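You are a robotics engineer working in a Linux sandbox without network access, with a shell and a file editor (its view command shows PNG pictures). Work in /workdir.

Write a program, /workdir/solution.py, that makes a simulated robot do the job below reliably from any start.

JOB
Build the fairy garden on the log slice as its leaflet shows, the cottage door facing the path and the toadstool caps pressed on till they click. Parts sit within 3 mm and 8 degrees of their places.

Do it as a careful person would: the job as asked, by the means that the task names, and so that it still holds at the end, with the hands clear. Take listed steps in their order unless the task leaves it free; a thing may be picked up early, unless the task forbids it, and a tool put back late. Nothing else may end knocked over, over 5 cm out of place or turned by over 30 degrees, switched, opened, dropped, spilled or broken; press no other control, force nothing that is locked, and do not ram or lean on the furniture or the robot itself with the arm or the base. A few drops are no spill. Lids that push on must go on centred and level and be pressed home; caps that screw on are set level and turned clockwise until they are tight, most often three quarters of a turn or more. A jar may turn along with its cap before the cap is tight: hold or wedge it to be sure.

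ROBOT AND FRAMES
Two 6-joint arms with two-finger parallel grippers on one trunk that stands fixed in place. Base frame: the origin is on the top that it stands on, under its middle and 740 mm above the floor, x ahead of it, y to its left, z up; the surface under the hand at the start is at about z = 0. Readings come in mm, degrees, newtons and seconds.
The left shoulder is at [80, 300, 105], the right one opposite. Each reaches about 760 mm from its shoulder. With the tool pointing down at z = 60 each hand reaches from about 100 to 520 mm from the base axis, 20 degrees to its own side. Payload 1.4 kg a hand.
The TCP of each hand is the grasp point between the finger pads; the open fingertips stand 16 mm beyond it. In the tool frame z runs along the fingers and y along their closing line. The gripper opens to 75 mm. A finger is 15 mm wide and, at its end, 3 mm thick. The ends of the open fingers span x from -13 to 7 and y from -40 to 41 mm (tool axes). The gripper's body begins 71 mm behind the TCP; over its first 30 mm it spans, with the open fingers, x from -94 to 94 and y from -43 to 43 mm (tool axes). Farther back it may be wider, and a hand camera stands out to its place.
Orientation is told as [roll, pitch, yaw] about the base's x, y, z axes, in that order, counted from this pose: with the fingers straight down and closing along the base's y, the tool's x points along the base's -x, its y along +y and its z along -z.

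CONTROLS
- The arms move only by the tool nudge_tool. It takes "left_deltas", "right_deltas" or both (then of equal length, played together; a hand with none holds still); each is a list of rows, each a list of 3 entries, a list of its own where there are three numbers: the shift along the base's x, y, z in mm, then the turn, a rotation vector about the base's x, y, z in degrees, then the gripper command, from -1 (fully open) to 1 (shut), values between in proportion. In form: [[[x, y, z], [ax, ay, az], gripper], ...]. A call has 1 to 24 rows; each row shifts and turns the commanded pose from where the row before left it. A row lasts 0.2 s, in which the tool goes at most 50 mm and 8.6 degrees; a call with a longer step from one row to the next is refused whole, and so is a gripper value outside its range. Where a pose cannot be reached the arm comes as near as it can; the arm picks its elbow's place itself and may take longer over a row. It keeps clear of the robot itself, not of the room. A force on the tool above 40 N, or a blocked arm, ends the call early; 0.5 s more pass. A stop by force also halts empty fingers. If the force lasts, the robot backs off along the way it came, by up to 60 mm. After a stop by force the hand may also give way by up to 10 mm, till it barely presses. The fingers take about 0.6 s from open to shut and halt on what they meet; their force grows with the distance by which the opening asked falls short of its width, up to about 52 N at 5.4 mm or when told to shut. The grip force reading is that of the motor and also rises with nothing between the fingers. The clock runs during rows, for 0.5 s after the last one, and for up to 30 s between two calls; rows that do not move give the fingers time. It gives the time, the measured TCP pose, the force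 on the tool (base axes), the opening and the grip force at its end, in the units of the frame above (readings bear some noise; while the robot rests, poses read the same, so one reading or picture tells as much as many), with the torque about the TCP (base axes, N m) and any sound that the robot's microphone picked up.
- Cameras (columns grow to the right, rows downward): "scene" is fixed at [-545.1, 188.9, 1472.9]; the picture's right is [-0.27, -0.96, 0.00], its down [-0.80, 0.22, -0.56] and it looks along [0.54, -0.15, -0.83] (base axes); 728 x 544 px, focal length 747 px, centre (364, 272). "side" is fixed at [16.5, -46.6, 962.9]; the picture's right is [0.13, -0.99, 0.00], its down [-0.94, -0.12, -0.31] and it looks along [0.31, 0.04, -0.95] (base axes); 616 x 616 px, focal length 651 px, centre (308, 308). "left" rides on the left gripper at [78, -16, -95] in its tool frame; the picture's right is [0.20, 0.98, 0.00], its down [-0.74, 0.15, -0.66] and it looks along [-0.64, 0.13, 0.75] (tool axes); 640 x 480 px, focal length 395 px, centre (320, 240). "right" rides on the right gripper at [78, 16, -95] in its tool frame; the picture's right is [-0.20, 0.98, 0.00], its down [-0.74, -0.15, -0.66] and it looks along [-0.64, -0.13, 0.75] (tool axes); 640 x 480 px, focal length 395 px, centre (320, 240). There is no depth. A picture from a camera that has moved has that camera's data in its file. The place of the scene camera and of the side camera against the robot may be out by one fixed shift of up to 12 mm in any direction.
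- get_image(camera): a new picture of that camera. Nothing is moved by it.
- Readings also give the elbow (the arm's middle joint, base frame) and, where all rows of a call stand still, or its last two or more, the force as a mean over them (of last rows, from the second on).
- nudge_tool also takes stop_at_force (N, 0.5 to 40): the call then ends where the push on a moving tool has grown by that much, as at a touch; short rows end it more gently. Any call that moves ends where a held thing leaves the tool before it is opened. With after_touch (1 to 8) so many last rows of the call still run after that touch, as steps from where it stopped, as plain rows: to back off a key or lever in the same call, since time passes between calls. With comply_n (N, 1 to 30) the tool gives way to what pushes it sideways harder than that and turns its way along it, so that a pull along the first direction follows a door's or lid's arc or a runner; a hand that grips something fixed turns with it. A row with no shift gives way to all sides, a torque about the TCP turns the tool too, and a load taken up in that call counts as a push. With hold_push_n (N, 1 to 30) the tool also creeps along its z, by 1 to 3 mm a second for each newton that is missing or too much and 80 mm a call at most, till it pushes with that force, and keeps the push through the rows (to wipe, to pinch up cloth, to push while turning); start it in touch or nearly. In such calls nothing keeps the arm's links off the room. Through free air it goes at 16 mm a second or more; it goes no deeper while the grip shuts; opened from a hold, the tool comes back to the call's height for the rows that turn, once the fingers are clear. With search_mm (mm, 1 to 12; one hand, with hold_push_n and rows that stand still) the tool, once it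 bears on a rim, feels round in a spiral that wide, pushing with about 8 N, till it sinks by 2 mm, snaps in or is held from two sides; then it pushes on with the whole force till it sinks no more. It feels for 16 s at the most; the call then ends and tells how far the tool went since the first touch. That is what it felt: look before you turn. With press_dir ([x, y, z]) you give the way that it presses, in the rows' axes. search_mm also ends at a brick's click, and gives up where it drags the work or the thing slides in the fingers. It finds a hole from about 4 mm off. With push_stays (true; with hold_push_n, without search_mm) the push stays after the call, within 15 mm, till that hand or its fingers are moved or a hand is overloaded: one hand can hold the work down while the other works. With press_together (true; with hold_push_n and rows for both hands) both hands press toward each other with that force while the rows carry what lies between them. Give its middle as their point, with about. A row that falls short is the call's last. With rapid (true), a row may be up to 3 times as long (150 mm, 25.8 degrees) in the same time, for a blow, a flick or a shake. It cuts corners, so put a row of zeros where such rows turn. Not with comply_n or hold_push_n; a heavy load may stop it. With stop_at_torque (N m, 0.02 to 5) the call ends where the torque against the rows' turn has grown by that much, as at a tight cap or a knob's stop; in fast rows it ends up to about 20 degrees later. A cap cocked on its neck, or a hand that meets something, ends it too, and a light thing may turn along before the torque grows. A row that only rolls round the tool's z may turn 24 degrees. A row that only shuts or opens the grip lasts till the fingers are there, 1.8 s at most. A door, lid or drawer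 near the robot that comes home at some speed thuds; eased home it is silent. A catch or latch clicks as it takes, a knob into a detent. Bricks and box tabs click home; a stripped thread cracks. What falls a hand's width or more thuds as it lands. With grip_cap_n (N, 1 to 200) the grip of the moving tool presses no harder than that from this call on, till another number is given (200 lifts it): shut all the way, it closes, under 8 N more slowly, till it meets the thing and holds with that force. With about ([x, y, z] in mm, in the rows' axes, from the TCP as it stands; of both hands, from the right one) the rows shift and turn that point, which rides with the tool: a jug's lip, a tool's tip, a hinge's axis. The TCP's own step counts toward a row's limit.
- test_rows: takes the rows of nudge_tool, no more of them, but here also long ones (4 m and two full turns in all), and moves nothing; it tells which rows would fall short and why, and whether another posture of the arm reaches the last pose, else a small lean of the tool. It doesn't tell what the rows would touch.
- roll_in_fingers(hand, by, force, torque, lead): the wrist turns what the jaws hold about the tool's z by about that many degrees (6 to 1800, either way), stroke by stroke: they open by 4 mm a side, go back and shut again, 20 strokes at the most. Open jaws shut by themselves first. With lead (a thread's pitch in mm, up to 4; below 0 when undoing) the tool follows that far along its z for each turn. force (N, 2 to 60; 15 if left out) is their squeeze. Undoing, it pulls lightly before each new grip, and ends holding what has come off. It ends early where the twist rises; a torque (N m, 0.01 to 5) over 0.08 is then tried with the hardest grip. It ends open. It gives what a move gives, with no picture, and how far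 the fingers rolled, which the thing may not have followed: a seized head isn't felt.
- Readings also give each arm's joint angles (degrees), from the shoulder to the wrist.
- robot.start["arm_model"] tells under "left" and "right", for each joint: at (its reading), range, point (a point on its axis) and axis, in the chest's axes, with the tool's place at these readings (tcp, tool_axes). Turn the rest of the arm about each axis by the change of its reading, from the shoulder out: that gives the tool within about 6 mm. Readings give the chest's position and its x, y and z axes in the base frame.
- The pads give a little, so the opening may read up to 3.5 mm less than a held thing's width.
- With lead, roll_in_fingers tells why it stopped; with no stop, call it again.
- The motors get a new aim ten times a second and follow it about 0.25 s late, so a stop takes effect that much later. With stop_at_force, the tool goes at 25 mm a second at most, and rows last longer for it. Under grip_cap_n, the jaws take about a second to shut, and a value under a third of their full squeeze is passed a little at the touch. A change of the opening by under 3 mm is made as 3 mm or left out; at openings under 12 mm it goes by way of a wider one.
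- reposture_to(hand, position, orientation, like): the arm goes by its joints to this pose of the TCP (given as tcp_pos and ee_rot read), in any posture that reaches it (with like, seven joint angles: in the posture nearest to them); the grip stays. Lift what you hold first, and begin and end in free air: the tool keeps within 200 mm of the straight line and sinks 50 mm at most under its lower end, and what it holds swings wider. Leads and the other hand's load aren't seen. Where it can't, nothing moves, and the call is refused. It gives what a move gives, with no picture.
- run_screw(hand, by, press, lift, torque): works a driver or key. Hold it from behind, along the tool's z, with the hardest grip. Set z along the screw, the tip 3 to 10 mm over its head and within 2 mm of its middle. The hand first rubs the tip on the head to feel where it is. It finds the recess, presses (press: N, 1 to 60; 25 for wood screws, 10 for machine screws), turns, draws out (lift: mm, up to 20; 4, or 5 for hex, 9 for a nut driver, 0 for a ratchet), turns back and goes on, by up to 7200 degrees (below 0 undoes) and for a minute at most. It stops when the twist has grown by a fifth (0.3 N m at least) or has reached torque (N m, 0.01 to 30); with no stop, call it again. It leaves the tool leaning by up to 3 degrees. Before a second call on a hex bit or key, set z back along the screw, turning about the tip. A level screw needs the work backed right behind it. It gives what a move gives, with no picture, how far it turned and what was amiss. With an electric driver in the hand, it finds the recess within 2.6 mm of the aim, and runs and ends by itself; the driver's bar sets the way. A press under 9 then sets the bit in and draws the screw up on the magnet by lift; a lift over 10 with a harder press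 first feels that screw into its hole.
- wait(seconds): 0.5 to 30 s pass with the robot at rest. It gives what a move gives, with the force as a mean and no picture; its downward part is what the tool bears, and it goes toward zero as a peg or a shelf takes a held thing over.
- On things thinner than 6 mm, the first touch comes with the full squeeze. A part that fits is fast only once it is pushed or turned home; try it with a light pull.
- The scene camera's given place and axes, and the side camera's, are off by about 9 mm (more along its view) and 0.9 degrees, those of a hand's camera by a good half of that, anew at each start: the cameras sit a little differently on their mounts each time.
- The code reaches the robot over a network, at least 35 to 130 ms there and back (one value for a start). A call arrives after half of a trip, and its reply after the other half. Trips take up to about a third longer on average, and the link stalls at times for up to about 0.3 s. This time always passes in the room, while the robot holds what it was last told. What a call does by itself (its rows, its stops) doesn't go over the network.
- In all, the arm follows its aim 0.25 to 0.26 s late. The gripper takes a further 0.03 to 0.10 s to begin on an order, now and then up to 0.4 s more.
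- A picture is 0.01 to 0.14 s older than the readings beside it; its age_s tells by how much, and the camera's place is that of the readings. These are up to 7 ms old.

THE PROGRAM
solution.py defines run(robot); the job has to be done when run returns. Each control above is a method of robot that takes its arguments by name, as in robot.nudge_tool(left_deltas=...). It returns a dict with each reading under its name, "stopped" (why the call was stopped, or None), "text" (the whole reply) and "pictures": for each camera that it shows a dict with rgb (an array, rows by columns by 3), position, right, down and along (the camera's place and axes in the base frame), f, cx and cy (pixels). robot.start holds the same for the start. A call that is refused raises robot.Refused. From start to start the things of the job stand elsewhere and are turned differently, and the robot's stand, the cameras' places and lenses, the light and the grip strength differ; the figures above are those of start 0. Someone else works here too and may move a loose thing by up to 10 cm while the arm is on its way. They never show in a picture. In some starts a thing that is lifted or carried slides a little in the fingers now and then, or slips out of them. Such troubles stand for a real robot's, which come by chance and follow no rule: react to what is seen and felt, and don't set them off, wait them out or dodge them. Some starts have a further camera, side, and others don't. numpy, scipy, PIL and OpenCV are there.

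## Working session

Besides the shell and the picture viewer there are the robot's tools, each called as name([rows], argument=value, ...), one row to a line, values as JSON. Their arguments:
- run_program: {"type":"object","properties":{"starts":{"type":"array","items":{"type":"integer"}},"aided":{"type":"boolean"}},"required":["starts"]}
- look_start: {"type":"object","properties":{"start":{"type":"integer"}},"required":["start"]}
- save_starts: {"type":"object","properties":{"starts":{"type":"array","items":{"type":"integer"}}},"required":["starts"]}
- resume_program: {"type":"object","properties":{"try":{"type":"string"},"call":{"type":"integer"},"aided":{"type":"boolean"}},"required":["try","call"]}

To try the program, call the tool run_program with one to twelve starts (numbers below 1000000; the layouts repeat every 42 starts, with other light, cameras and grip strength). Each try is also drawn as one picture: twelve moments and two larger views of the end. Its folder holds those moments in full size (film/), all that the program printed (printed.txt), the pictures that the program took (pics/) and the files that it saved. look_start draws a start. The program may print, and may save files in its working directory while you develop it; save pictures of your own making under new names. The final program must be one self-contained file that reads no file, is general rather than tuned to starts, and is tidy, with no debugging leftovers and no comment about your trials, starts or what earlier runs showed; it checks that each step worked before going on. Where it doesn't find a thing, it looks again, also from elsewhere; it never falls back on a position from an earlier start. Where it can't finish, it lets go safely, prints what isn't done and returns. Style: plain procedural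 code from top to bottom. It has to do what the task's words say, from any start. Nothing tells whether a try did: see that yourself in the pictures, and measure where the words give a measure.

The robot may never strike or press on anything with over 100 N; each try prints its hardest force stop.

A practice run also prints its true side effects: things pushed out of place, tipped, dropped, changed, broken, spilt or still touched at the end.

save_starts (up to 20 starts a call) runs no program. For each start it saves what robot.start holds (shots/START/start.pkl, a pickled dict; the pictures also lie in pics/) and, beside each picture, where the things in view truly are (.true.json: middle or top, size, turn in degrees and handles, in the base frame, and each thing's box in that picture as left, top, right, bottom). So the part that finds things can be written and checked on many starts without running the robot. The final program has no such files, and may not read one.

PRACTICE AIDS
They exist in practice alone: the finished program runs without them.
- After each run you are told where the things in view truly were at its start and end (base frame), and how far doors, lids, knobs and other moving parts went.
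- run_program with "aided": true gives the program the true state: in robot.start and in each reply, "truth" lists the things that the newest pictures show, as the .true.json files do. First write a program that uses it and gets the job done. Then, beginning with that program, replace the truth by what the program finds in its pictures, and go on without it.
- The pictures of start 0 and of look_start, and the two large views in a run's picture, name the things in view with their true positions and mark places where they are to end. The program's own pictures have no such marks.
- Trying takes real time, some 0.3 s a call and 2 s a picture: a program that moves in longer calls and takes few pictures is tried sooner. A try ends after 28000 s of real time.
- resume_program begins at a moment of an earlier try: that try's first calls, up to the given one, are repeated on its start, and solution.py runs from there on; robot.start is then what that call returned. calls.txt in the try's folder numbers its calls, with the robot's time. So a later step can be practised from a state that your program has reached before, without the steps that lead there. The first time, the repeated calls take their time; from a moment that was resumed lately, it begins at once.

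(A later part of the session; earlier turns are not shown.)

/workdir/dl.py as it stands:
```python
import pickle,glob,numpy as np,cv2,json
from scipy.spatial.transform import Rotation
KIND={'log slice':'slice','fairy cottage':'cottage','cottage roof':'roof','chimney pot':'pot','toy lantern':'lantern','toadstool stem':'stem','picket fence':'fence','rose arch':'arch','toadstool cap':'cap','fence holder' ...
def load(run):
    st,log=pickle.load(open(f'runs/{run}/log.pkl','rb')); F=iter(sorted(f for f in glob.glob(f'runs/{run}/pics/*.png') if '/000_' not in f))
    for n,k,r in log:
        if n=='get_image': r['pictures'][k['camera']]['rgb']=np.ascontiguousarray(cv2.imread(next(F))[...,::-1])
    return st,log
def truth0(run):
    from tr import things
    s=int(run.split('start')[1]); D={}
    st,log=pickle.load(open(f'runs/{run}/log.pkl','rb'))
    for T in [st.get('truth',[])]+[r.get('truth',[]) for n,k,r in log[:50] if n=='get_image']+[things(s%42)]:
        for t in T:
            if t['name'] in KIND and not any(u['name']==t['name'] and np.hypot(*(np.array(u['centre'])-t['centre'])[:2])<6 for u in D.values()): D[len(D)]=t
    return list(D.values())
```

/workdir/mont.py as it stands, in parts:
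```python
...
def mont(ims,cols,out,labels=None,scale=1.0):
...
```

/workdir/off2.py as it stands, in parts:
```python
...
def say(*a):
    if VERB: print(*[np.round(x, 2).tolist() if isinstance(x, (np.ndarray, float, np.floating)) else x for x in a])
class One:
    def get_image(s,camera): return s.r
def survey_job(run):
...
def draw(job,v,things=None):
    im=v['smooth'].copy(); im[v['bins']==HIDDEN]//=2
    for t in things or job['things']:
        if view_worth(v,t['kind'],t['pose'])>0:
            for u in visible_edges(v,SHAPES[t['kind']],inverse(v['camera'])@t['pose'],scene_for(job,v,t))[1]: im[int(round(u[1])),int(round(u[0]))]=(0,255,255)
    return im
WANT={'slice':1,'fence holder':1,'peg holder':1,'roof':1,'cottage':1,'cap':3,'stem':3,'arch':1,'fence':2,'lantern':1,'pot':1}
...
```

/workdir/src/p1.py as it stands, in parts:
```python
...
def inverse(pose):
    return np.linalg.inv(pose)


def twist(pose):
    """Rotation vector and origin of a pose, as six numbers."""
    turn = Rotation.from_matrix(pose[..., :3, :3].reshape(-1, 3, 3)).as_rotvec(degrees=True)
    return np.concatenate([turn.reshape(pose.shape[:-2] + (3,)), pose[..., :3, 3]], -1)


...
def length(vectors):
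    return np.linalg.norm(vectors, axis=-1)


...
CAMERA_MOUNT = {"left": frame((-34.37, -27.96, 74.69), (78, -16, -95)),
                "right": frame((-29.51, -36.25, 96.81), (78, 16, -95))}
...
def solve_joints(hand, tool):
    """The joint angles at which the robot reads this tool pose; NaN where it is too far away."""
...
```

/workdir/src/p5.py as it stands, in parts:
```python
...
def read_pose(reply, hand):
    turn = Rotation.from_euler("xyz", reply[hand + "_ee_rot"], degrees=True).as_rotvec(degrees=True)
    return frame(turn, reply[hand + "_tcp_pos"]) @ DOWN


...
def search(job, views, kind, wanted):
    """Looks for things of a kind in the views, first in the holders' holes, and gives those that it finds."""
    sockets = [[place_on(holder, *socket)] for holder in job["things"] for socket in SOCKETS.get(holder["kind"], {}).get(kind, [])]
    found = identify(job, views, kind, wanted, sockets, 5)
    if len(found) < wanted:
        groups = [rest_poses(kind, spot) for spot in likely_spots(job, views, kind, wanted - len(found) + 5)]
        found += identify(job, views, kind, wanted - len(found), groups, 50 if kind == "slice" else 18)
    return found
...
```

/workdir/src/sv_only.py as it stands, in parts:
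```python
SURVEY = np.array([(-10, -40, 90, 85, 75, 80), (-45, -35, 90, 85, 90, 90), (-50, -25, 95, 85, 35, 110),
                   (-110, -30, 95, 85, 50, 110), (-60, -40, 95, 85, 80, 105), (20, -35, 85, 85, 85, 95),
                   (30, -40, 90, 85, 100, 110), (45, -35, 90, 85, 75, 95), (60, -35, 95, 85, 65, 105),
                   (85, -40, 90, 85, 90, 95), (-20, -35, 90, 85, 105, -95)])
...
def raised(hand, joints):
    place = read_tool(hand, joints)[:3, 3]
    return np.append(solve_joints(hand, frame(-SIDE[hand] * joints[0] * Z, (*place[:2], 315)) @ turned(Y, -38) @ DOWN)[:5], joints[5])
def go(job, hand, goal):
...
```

View /workdir/v/a.png

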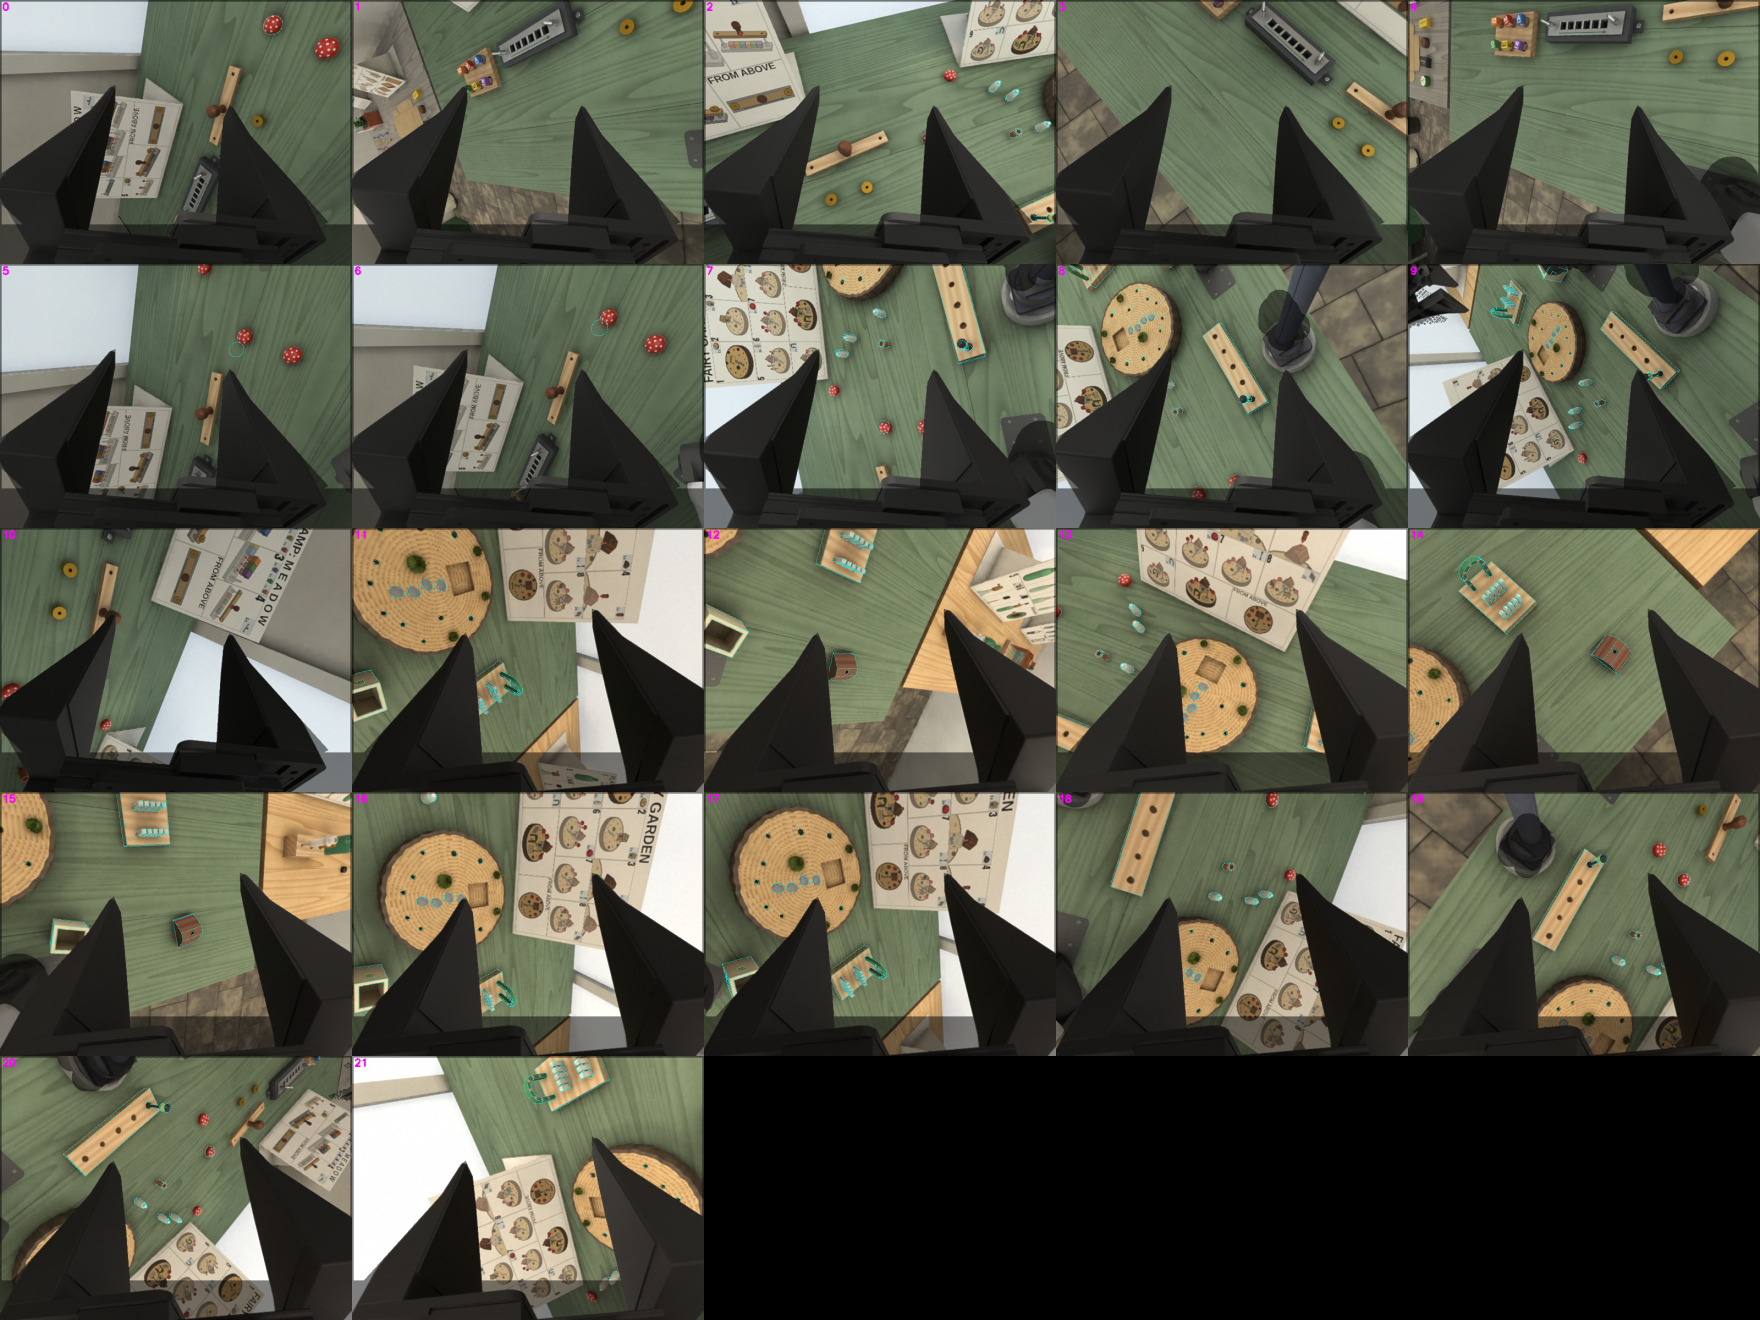

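```bash
cd /workdir; cat > t.py <<'E'
from off2 import *
import off2
off2.VERB=False
job=survey_job('011_start3')
np.set_printoptions(suppress=True,linewidth=200,precision=1)
old=off2.add_sighting
def add(job,view,thing,fit):
    old(job,view,thing,fit)
    if view['hand']=='left': print(thing['kind'],thing['number'],view['i'],'q%.2f'%fit['quality'],fit['change'],'|',job['errors']['left'][:6],np.sqrt(np.diag(job['covariance']))[:6],length(job['misfits'][-1]).round(1))
off2.add_sighting=add
for k,n in WANT.items():
    search(job,job['views'],k,n)
    if k=='cap': break
E
python t.py
```

```text
slice 0 7 q0.73 [  3.5  -2.5  -4.    0.6  13.9 -25. ] | [-0.1 -0.2 -0.3 -3.  -1.9  4.2] [0.7 0.6 0.6 1.  0.8 1.3] 0.5
slice 0 8 q0.59 [ 0.9 -0.8 -1.3 -6.9 -2.9 -3.8] | [ 0.1 -0.8 -0.6 -2.5 -0.8  5.8] [0.6 0.6 0.6 0.8 0.6 0.9] 8.5
fence holder 1 8 q0.54 [  0.4  -0.8  -1.  -14.4  -3.3  -3.8] | [ 0.2 -1.2 -0.7 -2.1 -0.2  6. ] [0.5 0.6 0.6 0.8 0.5 0.8] 8.2
peg holder 2 7 q0.76 [-0.2 -0.1  0.8 -0.6  0.1  0.1] | [ 0.3 -1.3 -0.8 -2.   0.1  6.6] [0.5 0.6 0.6 0.7 0.4 0.8] 3.2
peg holder 2 8 q0.76 [ 0.5 -0.7 -1.5  5.4  3.2 -0.4] | [ 0.4 -1.2 -0.8 -2.3  0.2  6.6] [0.5 0.6 0.6 0.7 0.4 0.7] 11.8
peg holder 2 6 q0.64 [ 0.5 -1.7  0.7 -4.2  2.2 -4.3] | [ 0.5 -1.1 -0.8 -2.5  0.1  7. ] [0.5 0.6 0.6 0.6 0.4 0.6] 9.6
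cap 5 -1 q0.54 [-0.1 -0.1 -0.2  0.7 -0.7  0.5] | [ 0.5 -1.1 -0.7 -2.5  0.1  6.9] [0.5 0.6 0.6 0.6 0.4 0.6] 1.3
cap 5 5 q0.41 [ -0.1  -0.1   0.3  -7.4 -13.3  -2.1] | [ 0.7 -1.7 -1.1 -1.1  0.5  7. ] [0.5 0.5 0.6 0.6 0.4 0.6] 8.6
cap 5 6 q0.38 [-0.   0.1  0.3  1.5 15.3  2.2] | [ 0.4 -0.2 -0.5 -4.  -0.1  6. ] [0.5 0.5 0.6 0.5 0.4 0.4] 3.4
cap 6 -1 q0.54 [ 0.  -0.   1.  10.9  8.9 -1.6] | [ 0.5  0.  -0.5 -4.2 -0.2  6. ] [0.5 0.5 0.6 0.5 0.4 0.4] 1.6
cap 6 4 q0.43 [  0.   -0.    0.2 -10.  -47.7   0.3] | [ 0.5 -0.1 -0.4 -4.2 -0.2  6. ] [0.5 0.5 0.6 0.5 0.4 0.4] 0.8
```

```bash
cd /workdir; cat > t.py <<'E'
from off2 import *
np.set_printoptions(suppress=True,linewidth=200,precision=1)
st,log=pickle.load(open('runs/011_start3/log.pkl','rb'))
for n,k,r in log[:32]:
    if n=='get_image':
        p=r['pictures'][k['camera']]; j=solve_joints('left',read_pose(last,'left'))
        print(j,np.array(last['left_joint angles']),last['left_contact_force'],p.get('age_s'),(np.array(p['position'])-(read_pose(last,'left')@CAMERA_MOUNT['left'])[:3,3]),p['f'])
    else: last=r
print(open('runs/011_start3/say.txt').read()[:600])
for s in (0,1,2,3,4,14,17,19,21,24,30,34):
    job=pickle.load(open(f'v/job{s}.pkl','rb')); m=length(job['misfits'])
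    print(s,[round(np.median([x for x,q in zip(m,job['sightings']) if q['view'] is v] or [0]),1).item() for v in job['views']],job['errors']['left'][:6],job['errors']['right'][:6])
E
python t.py
```

```text
[ -9.9 -40.4  90.7  84.9  75.   79.9] [-10.  -40.4   0.   90.7  84.8  74.9  79.9] [-0.4, 0.5, 0.2] 0.029 [-0.3  1.1 -0.3] 395.1
[-45.4 -35.   89.9  85.3  89.3  89.5] [-45.5 -35.    0.   90.   85.2  89.2  89.4] [-0.1, 0.4, -0.6] 0.049 [-0.2  1.4 -0.8] 395.1
[-50.2 -25.2  94.6  84.3  35.5 110.8] [-50.3 -25.1   0.   94.6  84.5  35.4 110.6] [0.0, -0.4, 0.5] 0.045 [-0.2  1.1 -0.9] 395.1
[-110.3  -29.8   94.9   85.9   49.6  109.5] [-110.3  -29.8    0.    95.    85.9   49.5  109.3] [-0.6, -0.8, 1.3] 0.042 [-0.5  1.  -1.1] 395.1
[-61.6 -40.2  95.2  85.1  79.3 104.2] [-61.9 -40.2   0.   95.2  85.1  79.  103.9] [-0.9, 0.1, 0.2] 0.037 [-0.7  1.4 -0.5] 395.1
[ 18.8 -34.7  84.9  85.5  83.   93.2] [ 18.9 -34.7   0.   84.9  85.4  83.1  93.3] [-0.1, 0.9, 0.8] 0.035 [-0.5  0.6 -0.6] 395.1
[ 31.2 -39.8  90.   84.5 101.9 107.1] [ 31.3 -39.7   0.   90.   84.5 102.  107.2] [0.7, 0.8, -1.1] 0.051 [-0.2  0.9 -0.6] 395.1
[ 44.2 -35.1  89.8  86.1  74.9  98.7] [ 44.1 -35.2   0.   89.9  86.1  74.8  98.6] [0.4, 0.0, 0.8] 0.046 [-0.4  1.  -0.8] 395.1
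[ 59.6 -34.9  94.8  85.1  64.7 104.4] [ 59.4 -34.9   0.   94.8  85.1  64.6 104.3] [1.0, 0.4, 0.4] 0.039 [-0.1  0.9 -0.5] 395.1
[ 84.1 -40.1  90.4  83.8  88.5  94.4] [ 84.  -40.1   0.   90.4  83.8  88.4  94.4] [1.1, -0.4, -0.2] 0.033 [-0.1  0.8 -0.6] 395.1
[-21.3 -35.9  91.1  84.1 103.5 -96.9] [-21.2 -35.8   0.   91.1  84.1 103.6 -96.8] [-0.3, -0.8, -0.3] 0.035 [-0.4  0.7 -0.9] 395.1
[-20.7 -34.9  95.1  79.8  89.8  -0. ] [-20.6 -34.9   0.   95.1  79.8  89.8   0. ] [-0.3, 1.1, -0.2] 0.02 [  44.7 -481.4  123.4] 395.1
[-20.7 -34.9  95.1  79.8  89.8  -0. ] [-20.6 -34.9   0.   95.1  79.8  89.8   0. ] [0.0, 1.6, 0.3] 0.049 [ 130.8 -617.   105.8] 395.1
50 71s cpu 0.77

0 [1.9, 0.0, 1.4, 0.0, 0.0, 1.0, 1.3, 1.2, 1.1, 1.5, 0.0, 2.1, 0.0, 1.2, 0.0, 0.0, 2.1, 2.3, 1.9, 2.2, 1.3, 1.4] [0.6 0.3 0.6 0.9 1.  0.1] [ 0.4 -0.1  0.8  2.9  0.5 -3.3]
1 [1.5, 2.3, 1.0, 1.9, 1.1, 1.0, 1.5, 1.3, 1.3, 1.6, 1.0, 0.0, 0.0, 0.7, 0.0, 0.0, 1.6, 1.7, 1.3, 1.4, 1.1, 0.0] [ 0.5 -0.1  0.3 -0.   1.3  0.3] [0.5 0.2 0.5 1.6 1.4 3.3]
2 [0.0, 0.0, 1.2, 0.0, 0.0, 4.5, 0.0, 1.4, 1.0, 1.0, 0.0, 1.1, 1.6, 1.1, 1.4, 1.4, 1.0, 0.9, 0.8, 1.2, 1.1, 1.0] [ 1.1  0.3  0.2 -1.8  1.5  2.8] [ 0.5 -0.5  0.1  0.4  2.   1.4]
3 [1.7, 0.0, 1.6, 0.0, 0.0, 0.0, 25.4, 4.2, 5.4, 2.1, 0.0, 1.4, 1.8, 1.1, 1.1, 1.4, 1.3, 1.1, 1.0, 1.0, 0.9, 0.7] [-0.2 -0.9 -0.5 -4.6 -0.2  7. ] [-1.1  0.1  0.3  0.8 -0.7 -0.4]
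4 [2.2, 2.1, 1.8, 2.2, 1.8, 13.6, 2.9, 1.7, 1.7, 2.8, 1.7, 0.0, 0.0, 1.4, 0.0, 0.0, 1.1, 1.0, 1.2, 1.3, 1.5, 1.4] [ 0.8 -0.3 -0.1 -2.8  0.7 -0.5] [ 0.1 -0.4 -0.1  0.4  1.8 -2.8]
14 [1.4, 1.6, 1.0, 1.3, 1.6, 0.7, 1.1, 1.1, 1.7, 1.5, 1.2, 0.0, 0.0, 0.6, 0.0, 0.0, 0.8, 2.3, 1.6, 1.5, 0.9, 0.0] [ 0.3 -0.6  0.1 -0.4 -0.7 -0.9] [-0.   0.2  0.2  1.5 -0.2  1.3]
17 [1.5, 1.4, 1.2, 1.8, 1.9, 1.3, 1.4, 1.1, 1.6, 1.4, 1.1, 0.0, 0.0, 1.4, 0.0, 0.0, 1.6, 0.0, 1.2, 1.2, 1.0, 0.0] [-0.1  0.3 -0.1  1.3 -1.   0.8] [-0.1 -0.1  0.3  1.5 -0.5  1.9]
19 [1.2, 0.0, 1.3, 2.1, 0.0, 1.3, 1.2, 1.4, 1.3, 1.6, 1.2, 1.9, 0.0, 1.2, 3.4, 2.5, 0.9, 1.4, 0.9, 0.9, 0.8, 1.8] [ 1.  -0.1  0.1 -0.4  1.6  2.1] [ 0.3 -0.4  0.7  1.6  2.5 -4.2]
21 [1.5, 1.4, 1.6, 1.2, 1.2, 1.1, 0.9, 1.5, 2.1, 1.9, 1.1, 0.0, 0.0, 0.9, 0.0, 0.0, 0.0, 0.0, 1.2, 1.1, 1.1, 0.0] [ 0.9 -0.5  0.2 -0.1  2.   3. ] [ 0.9  0.3 -0.   0.2  2.7  0.3]
24 [1.4, 0.0, 1.3, 1.1, 1.4, 0.8, 0.8, 1.0, 1.3, 1.1, 0.8, 0.0, 0.0, 1.5, 0.0, 0.0, 1.4, 1.4, 2.0, 2.8, 1.8, 0.0] [ 0.4 -0.4  0.   0.1 -1.4  3. ] [-0.1  0.1  0.2  1.2  0.5 -4. ]
30 [1.5, 0.0, 1.0, 3.8, 0.0, 1.6, 1.2, 1.5, 1.1, 3.0, 1.2, 0.0, 0.0, 2.3, 0.0, 0.0, 10.1, 2.0, 1.5, 1.2, 2.5, 0.0] [ 0.1 -0.2  0.3 -1.4  2.  -3.5] [ 1.8 -0.8  0.2 -3.4  2.4 -2.7]
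34 [1.0, 0.7, 0.9, 0.0, 1.0, 1.0, 1.1, 1.8, 1.2, 1.6, 1.0, 1.0, 0.0, 1.6, 0.0, 1.7, 1.2, 1.4, 1.1, 1.5, 1.7, 1.6] [ 0.3 -0.6  0.2 -1.1  0.2  2.8] [ 0.4 -0.4  0.2 -0.   1.   2.8]
```

```bash
cd /workdir; cat > t.py <<'E'
from off2 import *
np.set_printoptions(suppress=True,linewidth=200,precision=1)
ims=[];lab=[]
for s,vs in ((2,[5]),(4,[5,6,9]),(30,[3,9,16]),(3,[7,8,9])):
    job=pickle.load(open(f'v/job{s}.pkl','rb'))
    for i in vs:
        v=job['views'][i]; print(s,i,v['joints'])
        for q,m in zip(job['sightings'],job['misfits']):
            if q['view'] is v: print('   ',q['thing']['kind'],length(m).round(1),twist(q['before']@inverse(v['camera'])@q['thing']['pose']@q['after']))
        if (s,i) in((2,5),(4,5),(30,16),(3,8)): ims.append(draw(job,v)); lab.append((s,i))
mont(ims,2,'v/a.png',lab)
E
python t.py
```

```text
2 5 [ 18.  -35.1  85.5  84.5  83.5  93. ]
    cap 4.5 [ 0.3 -0.2 -0.2 -3.4  2.6 -0.6]
4 5 [ 17.4 -34.9  85.3  84.8  82.9  93.3]
    peg holder 19.9 [-0.8  0.4  2.7 -1.   9.7 -0.7]
    stem 7.1 [-0.1 -0.   0.9 -3.8  4.8  0.3]
    pot 13.6 [-0.  -0.  -0.8  2.6 12.6  2.3]
4 6 [ 31.3 -40.1  90.2  84.4 100.7 110.3]
    peg holder 7.2 [-0.4  0.6  0.9 -0.2  0.9 -0.7]
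    cap 2.1 [-0.3 -0.   1.2 -0.3  1.7  1.1]
    cap 3.6 [-0.1  0.1  0.7  0.4  3.2  1.3]
    pot 1.7 [-0.  -0.  -0.1  0.8  1.2  0.9]
4 9 [ 83.1 -40.   90.6  83.6  87.5  93.8]
    slice 3.4 [-0.3  0.1  0.3 -2.1 -1.6 -0.6]
    fence holder 2.0 [-0.1  0.1  0.2 -0.4 -1.3  0.6]
    roof 2.7 [ 0.1  0.   0.1 -1.1 -2.   1.2]
    cottage 3.5 [-0.1  0.1  0.  -0.9 -2.7  1.7]
    cap 2.9 [-0.1  0.  -0.2 -1.5 -2.1  0.8]
    stem 4.3 [-0.  -0.   1.6 -3.5 -2.5 -0.2]
    fence 1.8 [-0.1 -0.  -0.  -0.6 -1.   0. ]
    fence 1.4 [-0.1 -0.  -0.  -1.  -1.1 -0.4]
30 3 [-109.6  -30.4   95.2   85.    50.   110.7]
    cottage 4.0 [ 0.  -0.4 -0.1  2.7  0.4  1.7]
    cap 3.6 [ 0.1  0.1  2.2  3.9 -0.4  0.2]
30 9 [ 86.  -40.1  90.4  84.1  90.1  95.7]
    fence holder 4.2 [-0.3  0.4 -0.3 -3.5 -1.8  0.7]
    roof 2.1 [-0.1 -0.  -0.1 -1.1 -1.9 -0.6]
    stem 3.6 [-0.1  0.   1.4 -1.7 -2.2 -1.8]
    arch 2.3 [-0.1  0.1 -0.1 -1.7 -1.4 -0.4]
    fence 3.1 [-0.   0.  -0.  -2.2 -2.2 -0.2]
    fence 3.0 [-0.   0.1 -0.1 -1.8 -2.1 -0.6]
30 16 [ 18.9 -35.1  85.4  85.2  84.   94.5]
    roof 9.0 [ 0.1  0.  -1.1  1.7 -7.3 -1.6]
    arch 11.2 [-0.2 -0.   0.   3.2 -9.2 -0.2]
3 7 [ 44.2 -35.1  89.8  86.1  74.9  98.7]
    peg holder 13.0 [ 0.   1.8 -1.6 -1.  -1.3  4.7]
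    cap 6.3 [ 0.6 -0.1 -2.   7.  -2.3  0.8]
    stem 4.6 [ 0.6 -0.4  5.4  0.1 -4.5  2.2]
    stem 4.0 [ 0.5 -0.3 -3.6 -0.3 -3.7  1.8]
    stem 1.8 [ 0.5 -0.2 -3.8 -1.3 -0.8  0.6]
    lantern 4.2 [ 0.2 -0.3  0.6  1.3  3.1  0.5]
    pot 1.0 [ 0.   0.  -0.7  0.4 -0.8  0.4]
3 8 [ 59.6 -34.9  94.8  85.1  64.7 104.4]
    slice 9.6 [ 0.5 -0.6 -1.3 -7.3 -2.4 -0.1]
    peg holder 8.2 [ 0.7 -0.2 -1.2 -1.2  1.8  1.3]
    lantern 1.1 [ 0.2 -0.1 -0.2  0.3  0.4  0.3]
    pot 2.6 [ 0.  -0.  -0.4  0.  -2.6  0.3]
3 9 [ 84.1 -40.1  90.4  83.8  88.5  94.4]
    slice 1.2 [ 0.1 -0.3 -0.6 -0.7  1.   0.9]
    fence holder 1.5 [ 0.4 -0.3 -0.6  0.7  1.2  0.4]
    peg holder 3.6 [-0.1  0.1  0.4 -0.8 -0.4  1.1]
    stem 2.9 [ 0.4 -0.8  4.5 -1.5  2.3 -1.5]
    stem 2.3 [ 0.5 -0.7 -3.1 -0.8  1.8 -0.9]
    stem 1.6 [ 0.3 -0.5 -2.3 -0.5  1.5 -0.3]
    arch 2.1 [ 0.2 -0.2 -0.9  1.2  2.9 -0.3]
    fence 1.7 [ 0.   0.1 -0.3  1.7  1.7  0.6]
    fence 1.1 [0.  0.2 0.1 1.  0.6 0.4]
    lantern 2.5 [ 0.   0.3 -0.4 -1.1 -1.4  0.6]
    pot 2.1 [-0.  -0.  -0.2 -0.9  1.1 -1.3]
```

View /workdir/v/a.png

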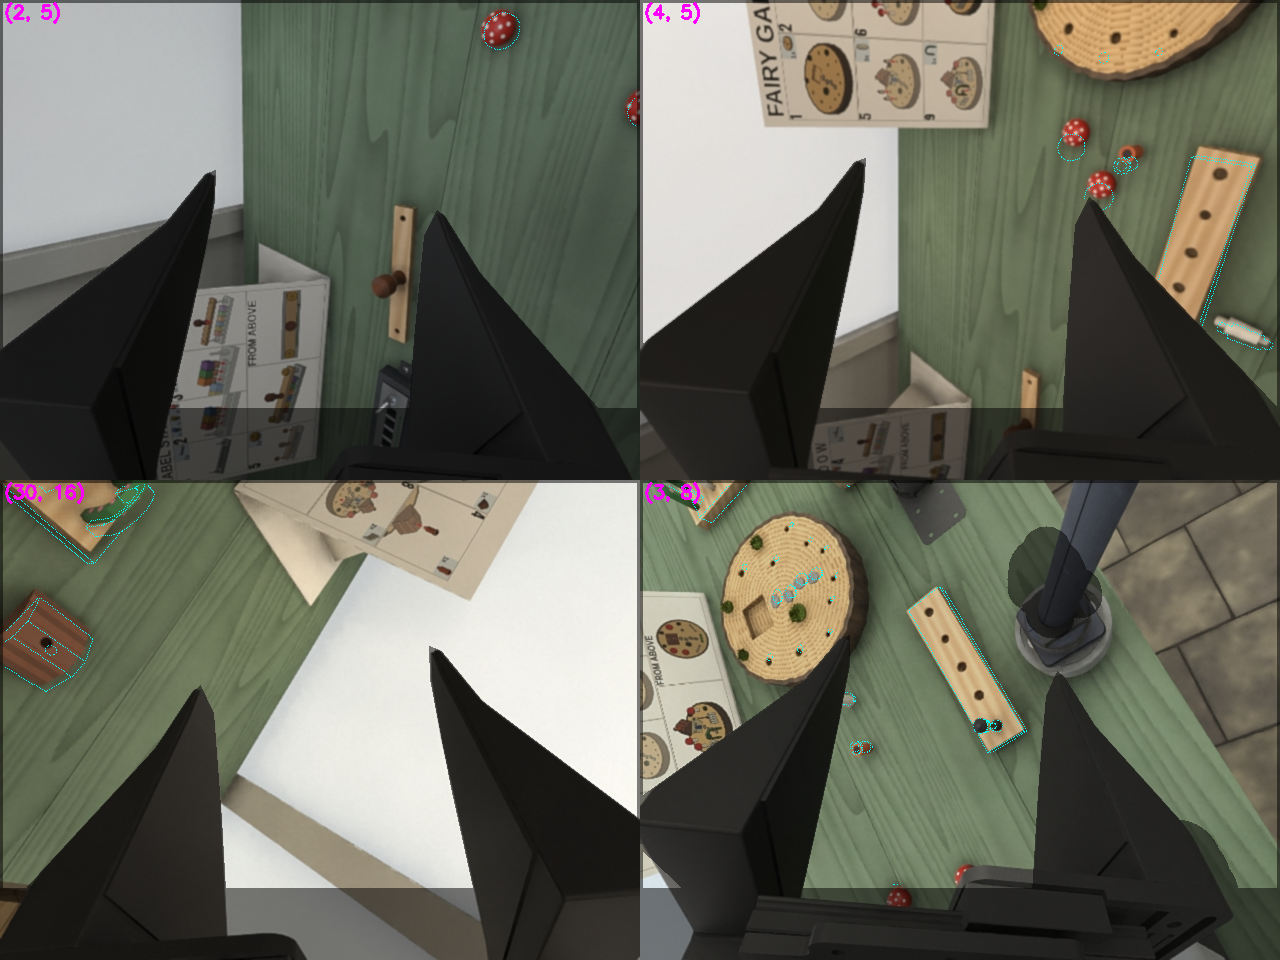

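```bash
cd /workdir; cat > src/x1.py <<'E'
def run(robot):
    job = {"robot": robot, "reply": robot.start}
    hand="left"
    go(job, hand, raised(hand, solve_joints(hand, read_pose(job["reply"], hand))))
    go(job, hand, np.array([-10, -35, 95, 80, 90, 0.]))
    def pic(tag):
        p=robot.get_image(camera=hand)["pictures"][hand]
        say(tag, solve_joints(hand, read_pose(job["reply"], hand)), np.array(p["position"]), p["age_s"])
    for a,b in ((SURVEY[4],SURVEY[5]),(SURVEY[9],SURVEY[5]),(SURVEY[5],SURVEY[7]),(SURVEY[9],SURVEY[7])):
        go(job,hand,a); job["reply"]=robot.wait(seconds=1.5)
        go(job,hand,b); pic("0")
        for t in (0.5,1.5):
            job["reply"]=robot.wait(seconds=t); pic("w")
E
cat src/p1.py src/sv_only.py src/x1.py src/dev.py > solution.py
```

```text
(no output)
```

run_program(starts=[3,4])

```text
start 3: the program ran to its end; ended at 44 s after 34 calls; force stops 0; side effects: none; picture: runs/012_start3/film.png
truly, at the start (base frame, mm): log slice middle [304.0, -253.0, 23.0], turned -94.0 degrees; fairy cottage middle [132.0, -374.0, 30.0], turned -104.0 degrees; cottage roof middle [100.0, -620.0, 19.0], turned 9.0 degrees; chimney pot middle [297.0, -8.0, 17.0], turned 93.0 degrees; toy lantern middle [118.0, 55.0, 49.0], turned -87.0 degrees; toadstool stem middle [427.0, -21.0, 24.0], turned 82.0 degrees; toadstool stem middle [390.0, -52.0, 24.0], turned 0.0 degrees; toadstool stem middle [292.0, -79.0, 24.0], turned 39.0 degrees; picket fence middle [305.0, -534.0, 31.0], turned -86.0 degrees; picket fence middle [349.0, -531.0, 31.0], turned -86.0 degrees; rose arch middle [393.0, -528.0, 50.0], turned -86.0 degrees; toadstool cap middle [502.0, 65.0, 10.0], turned -152.0 degrees; toadstool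 cap middle [353.0, 192.0, 10.0], turned -133.0 degrees; toadstool cap middle [247.0, 202.0, 10.0], turned 87.0 degrees; handle bar middle [382.0, 390.0, 32.0], turned -84.0 degrees; thumb nut middle [292.0, 370.0, 7.0], turned -90.0 degrees
truly, at the end (base frame, mm): log slice middle [304.0, -253.0, 23.0], turned -94.0 degrees; fairy cottage middle [132.0, -374.0, 30.0], turned -104.0 degrees; cottage roof middle [100.0, -620.0, 19.0], turned 9.0 degrees; chimney pot middle [297.0, -8.0, 17.0], turned 93.0 degrees; toy lantern middle [118.0, 55.0, 49.0], turned -87.0 degrees; toadstool stem middle [427.0, -21.0, 24.0], turned 82.0 degrees; toadstool stem middle [390.0, -52.0, 24.0], turned 0.0 degrees; toadstool stem middle [292.0, -79.0, 24.0], turned 39.0 degrees; picket fence middle [305.0, -534.0, 31.0], turned -86.0 degrees; picket fence middle [349.0, -531.0, 31.0], turned -86.0 degrees; rose arch middle [393.0, -528.0, 50.0], turned -86.0 degrees; toadstool cap middle [502.0, 65.0, 10.0], turned -152.0 degrees; toadstool cap middle [353.0, 192.0, 10.0], turned -133.0 degrees; toadstool cap middle [247.0, 202.0, 10.0], turned 87.0 degrees; fence holder middle [349.0, -531.0, 10.0], turned -86.0 degrees; peg holder middle [122.0, -29.0, 10.0], turned -87.0 degrees

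start 4: the program ran to its end; ended at 48 s after 34 calls; force stops 0; side effects: none; picture: runs/012_start4/film.png
truly, at the start (base frame, mm): log slice middle [351.0, 27.0, 23.0], turned -84.0 degrees; fairy cottage middle [41.0, -123.0, 30.0], turned -57.0 degrees; cottage roof middle [162.0, -113.0, 19.0], turned 79.0 degrees; chimney pot middle [312.0, 220.0, 17.0], turned -80.0 degrees; toy lantern middle [230.0, 392.0, 49.0], turned -91.0 degrees; toadstool stem middle [166.0, 374.0, 8.0], turned -78.0 degrees; toadstool stem middle [241.0, 489.0, 24.0], turned 66.0 degrees; toadstool stem middle [162.0, 188.0, 24.0], turned -94.0 degrees; picket fence middle [405.0, -173.0, 31.0], turned -102.0 degrees; picket fence middle [448.0, -182.0, 31.0], turned -102.0 degrees; rose arch middle [492.0, -192.0, 50.0], turned -102.0 degrees; toadstool cap middle [123.0, -19.0, 10.0], turned 100.0 degrees; toadstool cap middle [345.0, 266.0, 10.0], turned 83.0 degrees; toadstool cap middle [391.0, 212.0, 10.0], turned 103.0 degrees; fence holder middle [448.0, -182.0, 10.0], turned -102.0 degrees; peg holder middle [228.0, 308.0, 10.0], turned -91.0 degrees
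truly, at the end (base frame, mm): log slice middle [351.0, 27.0, 23.0], turned -84.0 degrees; fairy cottage middle [41.0, -123.0, 30.0], turned -57.0 degrees; cottage roof middle [162.0, -113.0, 19.0], turned 79.0 degrees; chimney pot middle [312.0, 220.0, 17.0], turned -80.0 degrees; toy lantern middle [230.0, 392.0, 49.0], turned -91.0 degrees; toadstool stem middle [166.0, 374.0, 8.0], turned -78.0 degrees; toadstool stem middle [241.0, 489.0, 24.0], turned 66.0 degrees; toadstool stem middle [162.0, 188.0, 24.0], turned -94.0 degrees; picket fence middle [405.0, -173.0, 31.0], turned -102.0 degrees; picket fence middle [448.0, -182.0, 31.0], turned -102.0 degrees; rose arch middle [492.0, -192.0, 50.0], turned -102.0 degrees; toadstool cap middle [123.0, -19.0, 10.0], turned 100.0 degrees; toadstool cap middle [345.0, 266.0, 10.0], turned 83.0 degrees; toadstool cap middle [391.0, 212.0, 10.0], turned 103.0 degrees; fence holder middle [448.0, -182.0, 10.0], turned -102.0 degrees; fairy garden leaflet middle [640.0, 21.0, 133.0], turned -87.0 degrees
```

```bash
cd /workdir; cat > t.py <<'E'
from off2 import *
np.set_printoptions(suppress=True,linewidth=200,precision=1)
for s in (3,4):
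    print(open(f'runs/012_start{s}/say.txt').read())
    st,log=load(f'012_start{s}'); P=[r['pictures']['left'] for n,k,r in log if n=='get_image']
    orb=cv2.SIFT_create()
    K=np.array([[P[0]['f'],0,319.5],[0,P[0]['f'],239.5],[0,0,1]])
    def Rm(p): return np.array([p['right'],p['down'],p['along']]).T
    for i,p in enumerate(P):
        ref=P[2 if i<6 else 8]
        m=np.zeros((480,640),np.uint8); m[:170]=1
        a,da=orb.detectAndCompute(cv2.cvtColor(ref['rgb'],7),m); b,db=orb.detectAndCompute(cv2.cvtColor(p['rgb'],7),m)
        M=[x for x,y in cv2.BFMatcher().knnMatch(da,db,2) if x.distance<.7*y.distance]
        A=np.array([a[x.queryIdx].pt for x in M]);B=np.array([b[x.trainIdx].pt for x in M])
        d=np.c_[A,np.ones(len(A))]@np.linalg.inv(K).T@Rm(ref).T; W=np.array(ref['position'])-d*(ref['position'][2]/d[:,2:]); c=(W-p['position'])@Rm(p)@K.T
        print(i,len(M),np.median(B-A,0),np.median(B-c[:,:2]/c[:,2:],0))
E
python t.py
```

```text
6 14s 0 [19.14, -34.88, 84.8, 85.53, 83.29, 93.45] [137.0, 138.3, 448.0] 0.04
8 15s w [19.04, -34.89, 84.8, 85.53, 84.05, 94.36] [140.0, 138.6, 447.8] 0.05
10 17s w [19.63, -34.89, 84.8, 85.52, 84.18, 94.5] [139.0, 138.1, 447.8] 0.04
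14 24s 0 [20.69, -34.91, 85.06, 84.46, 86.84, 96.16] [145.1, 137.0, 446.7] 0.03
16 26s w [20.09, -34.98, 85.15, 84.38, 85.78, 95.39] [144.0, 137.3, 447.3] 0.02
18 28s w [20.26, -34.99, 85.16, 84.38, 85.97, 95.58] [144.1, 137.3, 447.3] 0.05
22 32s 0 [45.04, -35.08, 90.26, 85.09, 74.36, 94.83] [53.4, 116.3, 441.3] 0.04
24 34s w [44.94, -35.07, 90.25, 85.12, 74.29, 94.75] [53.4, 116.3, 441.3] 0.02
26 36s w [44.99, -35.08, 90.29, 85.08, 74.33, 94.79] [53.4, 116.3, 441.3] 0.02
30 41s 0 [45.93, -34.84, 89.58, 85.45, 76.85, 96.43] [56.4, 114.0, 440.7] 0.03
32 42s w [45.68, -34.87, 89.58, 85.4, 76.24, 96.02] [55.4, 114.7, 441.6] 0.04
34 44s w [45.68, -34.87, 89.58, 85.4, 76.24, 96.02] [55.5, 114.7, 441.6] 0.02
34 44s cpu 0.6

0 24 [ 15.3 -21.2] [ 15.6 -23.5]
1 29 [ 2.9 -4.7] [ 2.2 -3.2]
2 61 [0. 0.] [ 0. -0.]
3 23 [ 2.2 11.4] [-9.2 18.8]
4 36 [10.  -1.9] [-0.2  2.4]
5 27 [10.1 -1.9] [-0.2  2.3]
6 342 [ 0.1 -0. ] [ 0.  -0.1]
7 343 [ 0.1 -0. ] [ 0. -0.]
8 453 [0. 0.] [ 0. -0.]
9 217 [-0.5 10.2] [-1.3 29.5]
10 219 [  2.4 -11.2] [2.1 2.9]
11 197 [  2.3 -11.3] [2.1 2.9]
6 14s 0 [20.21, -35.24, 85.38, 84.73, 84.49, 95.11] [138.3, 136.1, 447.5] 0.05
8 16s w [20.32, -35.17, 85.35, 84.79, 84.84, 95.17] [138.5, 135.9, 447.2] 0.04
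10 18s w [20.42, -35.25, 85.39, 84.82, 84.98, 95.31] [138.5, 135.9, 447.2] 0.03
14 26s 0 [22.63, -35.06, 84.99, 84.86, 87.19, 96.53] [138.2, 133.6, 446.9] 0.05
16 27s w [22.49, -35.03, 84.91, 84.9, 87.38, 96.71] [139.5, 134.2, 446.7] 0.03
18 29s w [22.49, -35.03, 84.91, 84.9, 87.38, 96.71] [139.5, 134.3, 446.7] 0.05
22 35s 0 [43.6, -35.06, 90.07, 85.83, 73.69, 93.77] [52.9, 117.3, 440.7] 0.05
24 36s w [43.97, -35.11, 90.11, 85.62, 73.96, 93.83] [52.9, 117.4, 440.7] 0.05
26 38s w [43.97, -35.11, 90.11, 85.62, 73.96, 93.83] [52.9, 117.4, 440.7] 0.04
30 44s 0 [45.03, -35.03, 89.85, 85.19, 75.75, 95.13] [54.1, 114.7, 440.9] 0.03
32 46s w [44.5, -34.98, 89.74, 85.31, 75.46, 94.93] [55.6, 114.8, 440.9] 0.03
34 48s w [44.45, -34.98, 89.73, 85.33, 75.43, 94.89] [55.6, 114.8, 441.0] 0.04
34 48s cpu 0.61

0 325 [  4.6 -28.1] [  4.3 -28.6]
1 659 [-0.  0.] [-0. -0.]
2 750 [0. 0.] [-0. -0.]
3 449 [2.7 1. ] [-0.1  4.6]
4 427 [ 3.8 -4.4] [0.2 1.6]
5 402 [ 3.9 -4.5] [0.2 1.7]
6 344 [ 0.  -0.1] [-0.2  0.1]
7 332 [-0. -0.] [ 0.  -0.1]
8 447 [0. 0.] [-0. -0.]
9 248 [4.  0.7] [-0.8  6.8]
10 211 [ 5.5 -6.6] [0.2 2.2]
11 222 [ 5.6 -6.5] [0.1 2.2]
```

```bash
cd /workdir
cat > t.py <<'E'
import pickle,numpy as np
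np.set_printoptions(suppress=True,linewidth=200,precision=1)
L=pickle.load(open('runs/010_start4/log.pkl','rb'))
L=L[1] if isinstance(L,tuple) else L
print(type(L),len(L),type(L[0]))
E
python t.py; grep -n "hold_push" -B12 -A14 runs/010_start4/solution.py | cut -c1-220 | tail -60; grep -rh "snap" runs/*/say.txt runs/*/printed.txt | head -5 | cut -c1-900
```

```text
<class 'list'> 202 <class 'tuple'>
176-        _,R,P,R2,lean=min(opts,key=lambda o:o[0]); say('=====',name,k,lean,P)
177-        def high(p,R):
178-            for l in range(0,50,5):
179-                a=azim(h,p); A=rv(-l*np.array([-np.sin(np.radians(a)),np.cos(np.radians(a)),0]))@R
180-                if ok(h,*inv(h,np.r_[p[:2],215],A)): return np.r_[p[:2],215],A
181-        tgo(h,*high(p,R),grip=1-w/37.5); tgo(h,p+[0,0,45],R); snap(h); lin(h,p,R,step=10,n=3)
182-        grip(h,0); snap(h); lin(h,p+[0,0,45],R,n=1,step=10)
183-        tgo(h,*high(p,R)); tgo(h,*high(P,R2)); tgo(h,P+[0,0,14],R2)
184-        def rep(tag,r): say(tag,r['time_s'],(tp(h)[0]-P).round(1),vr(tp(h)[1]@R2.T).round(1),r[h+'_contact_force'],extra(r))
185-        for i,o in enumerate(offs):
186-            lin(h,P+[*o,4],R2,step=10,tol=.5,n=4); snap(h)
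187-            rep('touch',rel(h,[0,0,-18],step=2,stop_at_force=3))
188:            rep('search',call('nudge_tool',**{h+'_deltas':[[[0,0,0],[0,0,0],1]]*3},hold_push_n=fm,search_mm=5,press_dir=[0,0,-1]))
189-            snap(h)
190:            if 'cap' in name: rep('push',call('nudge_tool',**{h+'_deltas':[[[0,0,0],[0,0,0],1]]*12},hold_push_n=30,press_dir=[0,0,-1]))
191-            rep('still',rel(h,[0,0,0],still=3))
192-            if i<len(offs)-1: rep('up',rel(h,[0,0,22],step=4))
193-        for i in range(12):
194-            if G.last[h+'_contact_force'][2]<2: break
195-            rep('unload',rel(h,[0,0,min(10,G.last[h+'_contact_force'][2])]))
196-        rep('open',grip(h,min(w,G.last[h+'_grip_width']+14))); r=snap(h); lin(h,P+[0,0,15],R2,n=1,step=10); r=snap(h)
197-        say([(t['centre'],t['yaw'],t['tilt'],t['foot_top_z']) for t in r['truth'] if t['name'] in(name,'log slice')])
198-        tgo(h,*high(P,R2))
199-        if name in('cottage roof','toy lantern','picket fence','chimney pot'): jgoto(h,*home[h])
200-    for h in SG:
201-        for dx,dy in ((0,0),(40,-90),(40,90),(-40,0)):
202-            p=np.array([270+dx,40+dy+60*SG[h],240.]); A=tool(azim(h,p),35)
203-            if ok(h,*inv(h,p,A)): tgo(h,p,A); snap(h)
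204-        jgoto(h,*home[h])
push 272.7 [ -1.7   2.5 -13.9] [-3.5 -4.2 -0.2] [-4.6, 0.9, 26.4] ['heard: snap']
```

```bash
cd /workdir; grep -h -A22 "===== toadstool cap" runs/010_start4/say.txt runs/010_start6/say.txt | cut -c1-200 | head -70; cat > t.py <<'E'
import pickle,numpy as np
L=pickle.load(open('runs/010_start4/log.pkl','rb'))
for n,k,r in L:
    if isinstance(r,dict) and 'snap' in r.get('text',''): print(k.keys(),r.keys(),r['text'][-900:]); break
E
python t.py
```

```text
===== toadstool cap 0 10 [339.08111095 123.61882484  92.        ]
lin 2 [ 0.7 -0.  -0.5] [ 0.2  0.  -0.1] [0.8, 0.1, 0.5] None
lin 0 [-0.9  0.  -2.5] [ 0.1 -0.1 -0.1] [-0.5, -0.3, -0.7] None
lin 3 [ 0.6  0.1 -0.3] [0.1 0.1 0. ] [-0.4, 0.0, 0.0] None
touch 150.0 [ 3.  -0.4 -0. ] [-0.1 -0.2 -0.1] [1.6, -1.6, 0.7] ["stopped in row 6 (left hand): the force on the tool changed by as much as was asked; the commanded pose now lies on the row's line, as 
search 167.1 [ 2.5  2.8 -1.4] [-3.2 -3.4 -0. ] [-0.1, -0.9, 7.1] ['the left tool went since the first touch: [-0.9, 1.3, 0.4]']
push 170.1 [ 2.8  2.2 -9. ] [-4.6 -5.2 -0.1] [-4.3, 2.3, 26.4] []
still 171.5 [ 3.   2.1 -9. ] [-4.7 -5.3 -0.1] [-3.5, 2.1, 26.4] []
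unload 172.3 [ 4.1  1.9 -5.1] [-4.8 -5.4 -0.1] [-2.9, 1.6, 22.4] []
unload 173.0 [ 4.3  1.9 -4.2] [-4.5 -5.  -0.1] [-3.5, 0.9, 16.4] []
unload 173.8 [ 4.2  1.7 -3.7] [-3.9 -4.1 -0.1] [-1.6, 0.4, 10.7] []
unload 174.5 [ 2.1  3.2 -2.9] [-3.5 -3.3 -0.1] [-0.4, -0.2, 5.5] []
unload 175.3 [-2.3  6.4 -1.9] [-2.4 -1.9 -0.1] [0.1, 0.2, 2.5] []
unload 176.0 [-3.1  7.2 -2.1] [-2.2 -1.5  0. ] [-0.7, 1.6, 2.4] []
unload 176.8 [-3.9  7.6 -1.8] [-1.9 -1.2  0. ] [-1.1, -0.3, 2.1] []
unload 177.5 [-6.5  9.6 -2.7] [-1.3 -0.4  0.1] [-0.4, 0.2, 0.2] []
open 178.9 [-5.6 11.1 -2.7] [-0.8 -0.6  0.2] [0.3, 0.4, -0.2] []
lin 0 [-0.9  4.8 -2.5] [ 0.4  0.5 -0.1] [-0.8, 0.4, -0.4] None
[([332.0, 40.0, 23.0], -90.0, 0, [0.0, 45.0]), ([338.0, 124.0, 77.0], -157.0, 0, [67.0, 86.0]), ([418.0, 281.0, 10.0], -66.0, 0, [0.0, 19.0]), ([156.0, 172.0, 10.0], -96.0, 0, [0.0, 19.0])]
===== toadstool stem 1 10 [392.81836419 109.45945996  76.        ]
lin 2 [ 0.9  0.  -0.8] [-0.2 -0.1 -0. ] [-0.5, -0.2, 0.1] None
lin 0 [-0.5 -0.4 -3.6] [-0.1  0.4  0. ] [-1.1, -0.1, 0.4] None
lin 3 [-0.9  0.2 -1.9] [ 0.   0.1 -0.2] [0.1, -0.2, -0.5] None
--
===== toadstool cap 1 10 [392.81836419 109.45945996  92.        ]
lin 1 [ 0.2 -0.1  0.2] [-0.1  0.1  0.1] [0.4, 0.2, -0.1] None
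lin 0 [-2.1  0.7 -5.4] [-0.1  0.8  0.1] [0.0, -0.8, -1.1] None
lin 1 [-0.2 -0.1 -0.3] [-0.1  0.2  0.1] [0.1, 0.3, -0.4] None
touch 252.3 [-0.8  0.6 -7. ] [-0.   0.3 -0. ] [-1.3, 0.9, -0.8] ["stopped in row 8 (left hand): the force on the tool changed by as much as was asked; the commanded pose now lies on the row's line, as
search 269.7 [-1.7  2.8 -9.1] [-2.2 -2.3 -0.2] [-1.1, -0.2, 7.7] ['the left tool went since the first touch: [-1.4, 0.9, -0.3]']
push 272.7 [ -1.7   2.5 -13.9] [-3.5 -4.2 -0.2] [-4.6, 0.9, 26.4] ['heard: snap']
still 274.1 [ -1.6   2.5 -13.9] [-3.5 -4.2 -0.2] [-3.4, 0.8, 25.2] []
unload 274.8 [ -1.4   2.6 -12.2] [-3.5 -4.2 -0.2] [-5.1, 1.6, 20.0] []
unload 275.6 [ -1.3   2.3 -11.6] [-3.1 -3.6 -0.2] [-5.1, 2.0, 16.8] []
unload 276.3 [ -1.1   2.6 -11. ] [-2.8 -3.2 -0.1] [-2.2, 0.9, 9.8] []
unload 277.1 [ -1.1   2.7 -10.5] [-2.5 -2.7 -0.1] [-2.1, 1.2, 7.3] []
unload 277.8 [-1.1  3.  -9.9] [-2.2 -2.3 -0.2] [-1.5, 0.9, 5.1] []
unload 278.6 [-1.5  3.3 -9.4] [-2.  -1.8 -0.1] [-0.9, 0.3, 1.4] []
open 279.9 [ -4.3   6.3 -17. ] [-0.6 -0.  -0.2] [0.6, -0.7, -0.2] []
lin 0 [-0.5  3.6 -1. ] [0.6 0.2 0.2] [0.8, 0.6, 0.3] None
[([332.0, 40.0, 23.0], -90.0, 0, [0.0, 45.0]), ([339.0, 124.0, 77.0], -157.0, 0, [67.0, 86.0]), ([392.0, 110.0, 76.0], -92.0, 0, [66.0, 85.0]), ([156.0, 172.0, 10.0], -96.0, 0, [0.0, 19.0])]
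===== toy lantern 0 10 [327.04898116 -16.91315676 109.        ]
lin 2 [0.6 0.1 0.8] [ 0.2 -0.4  0.1] [0.5, 0.5, 0.0] None
lin 0 [-0.4  0.1 -2. ] [-0.1  0.1  0.1] [0.1, -0.9, -1.4] None
lin 3 [ 0.1 -0.4 -0.9] [ 0.1 -0.1 -0. ] [2.1, -2.7, 0.5] None
touch 307.2 [-0.2 -3.2  3. ] [-0. -0. -0.] [2.0, -1.9, 1.2] ["stopped in row 3 (left hand): the force on the tool changed by as much as was asked; the commanded pose now lies on the row's line, as far
search 325.0 [-0.8  1.  -0.8] [-3.7 -2.6 -0.1] [-1.1, -0.3, 7.3] ['the left tool went since the first touch: [-1.3, 1.9, -0.3]']Traceback (most recent call last):
  File "/workdir/t.py", line 3, in <module>
    for n,k,r in L:
        ^^^^^
ValueError: too many values to unpack (expected 3)
```

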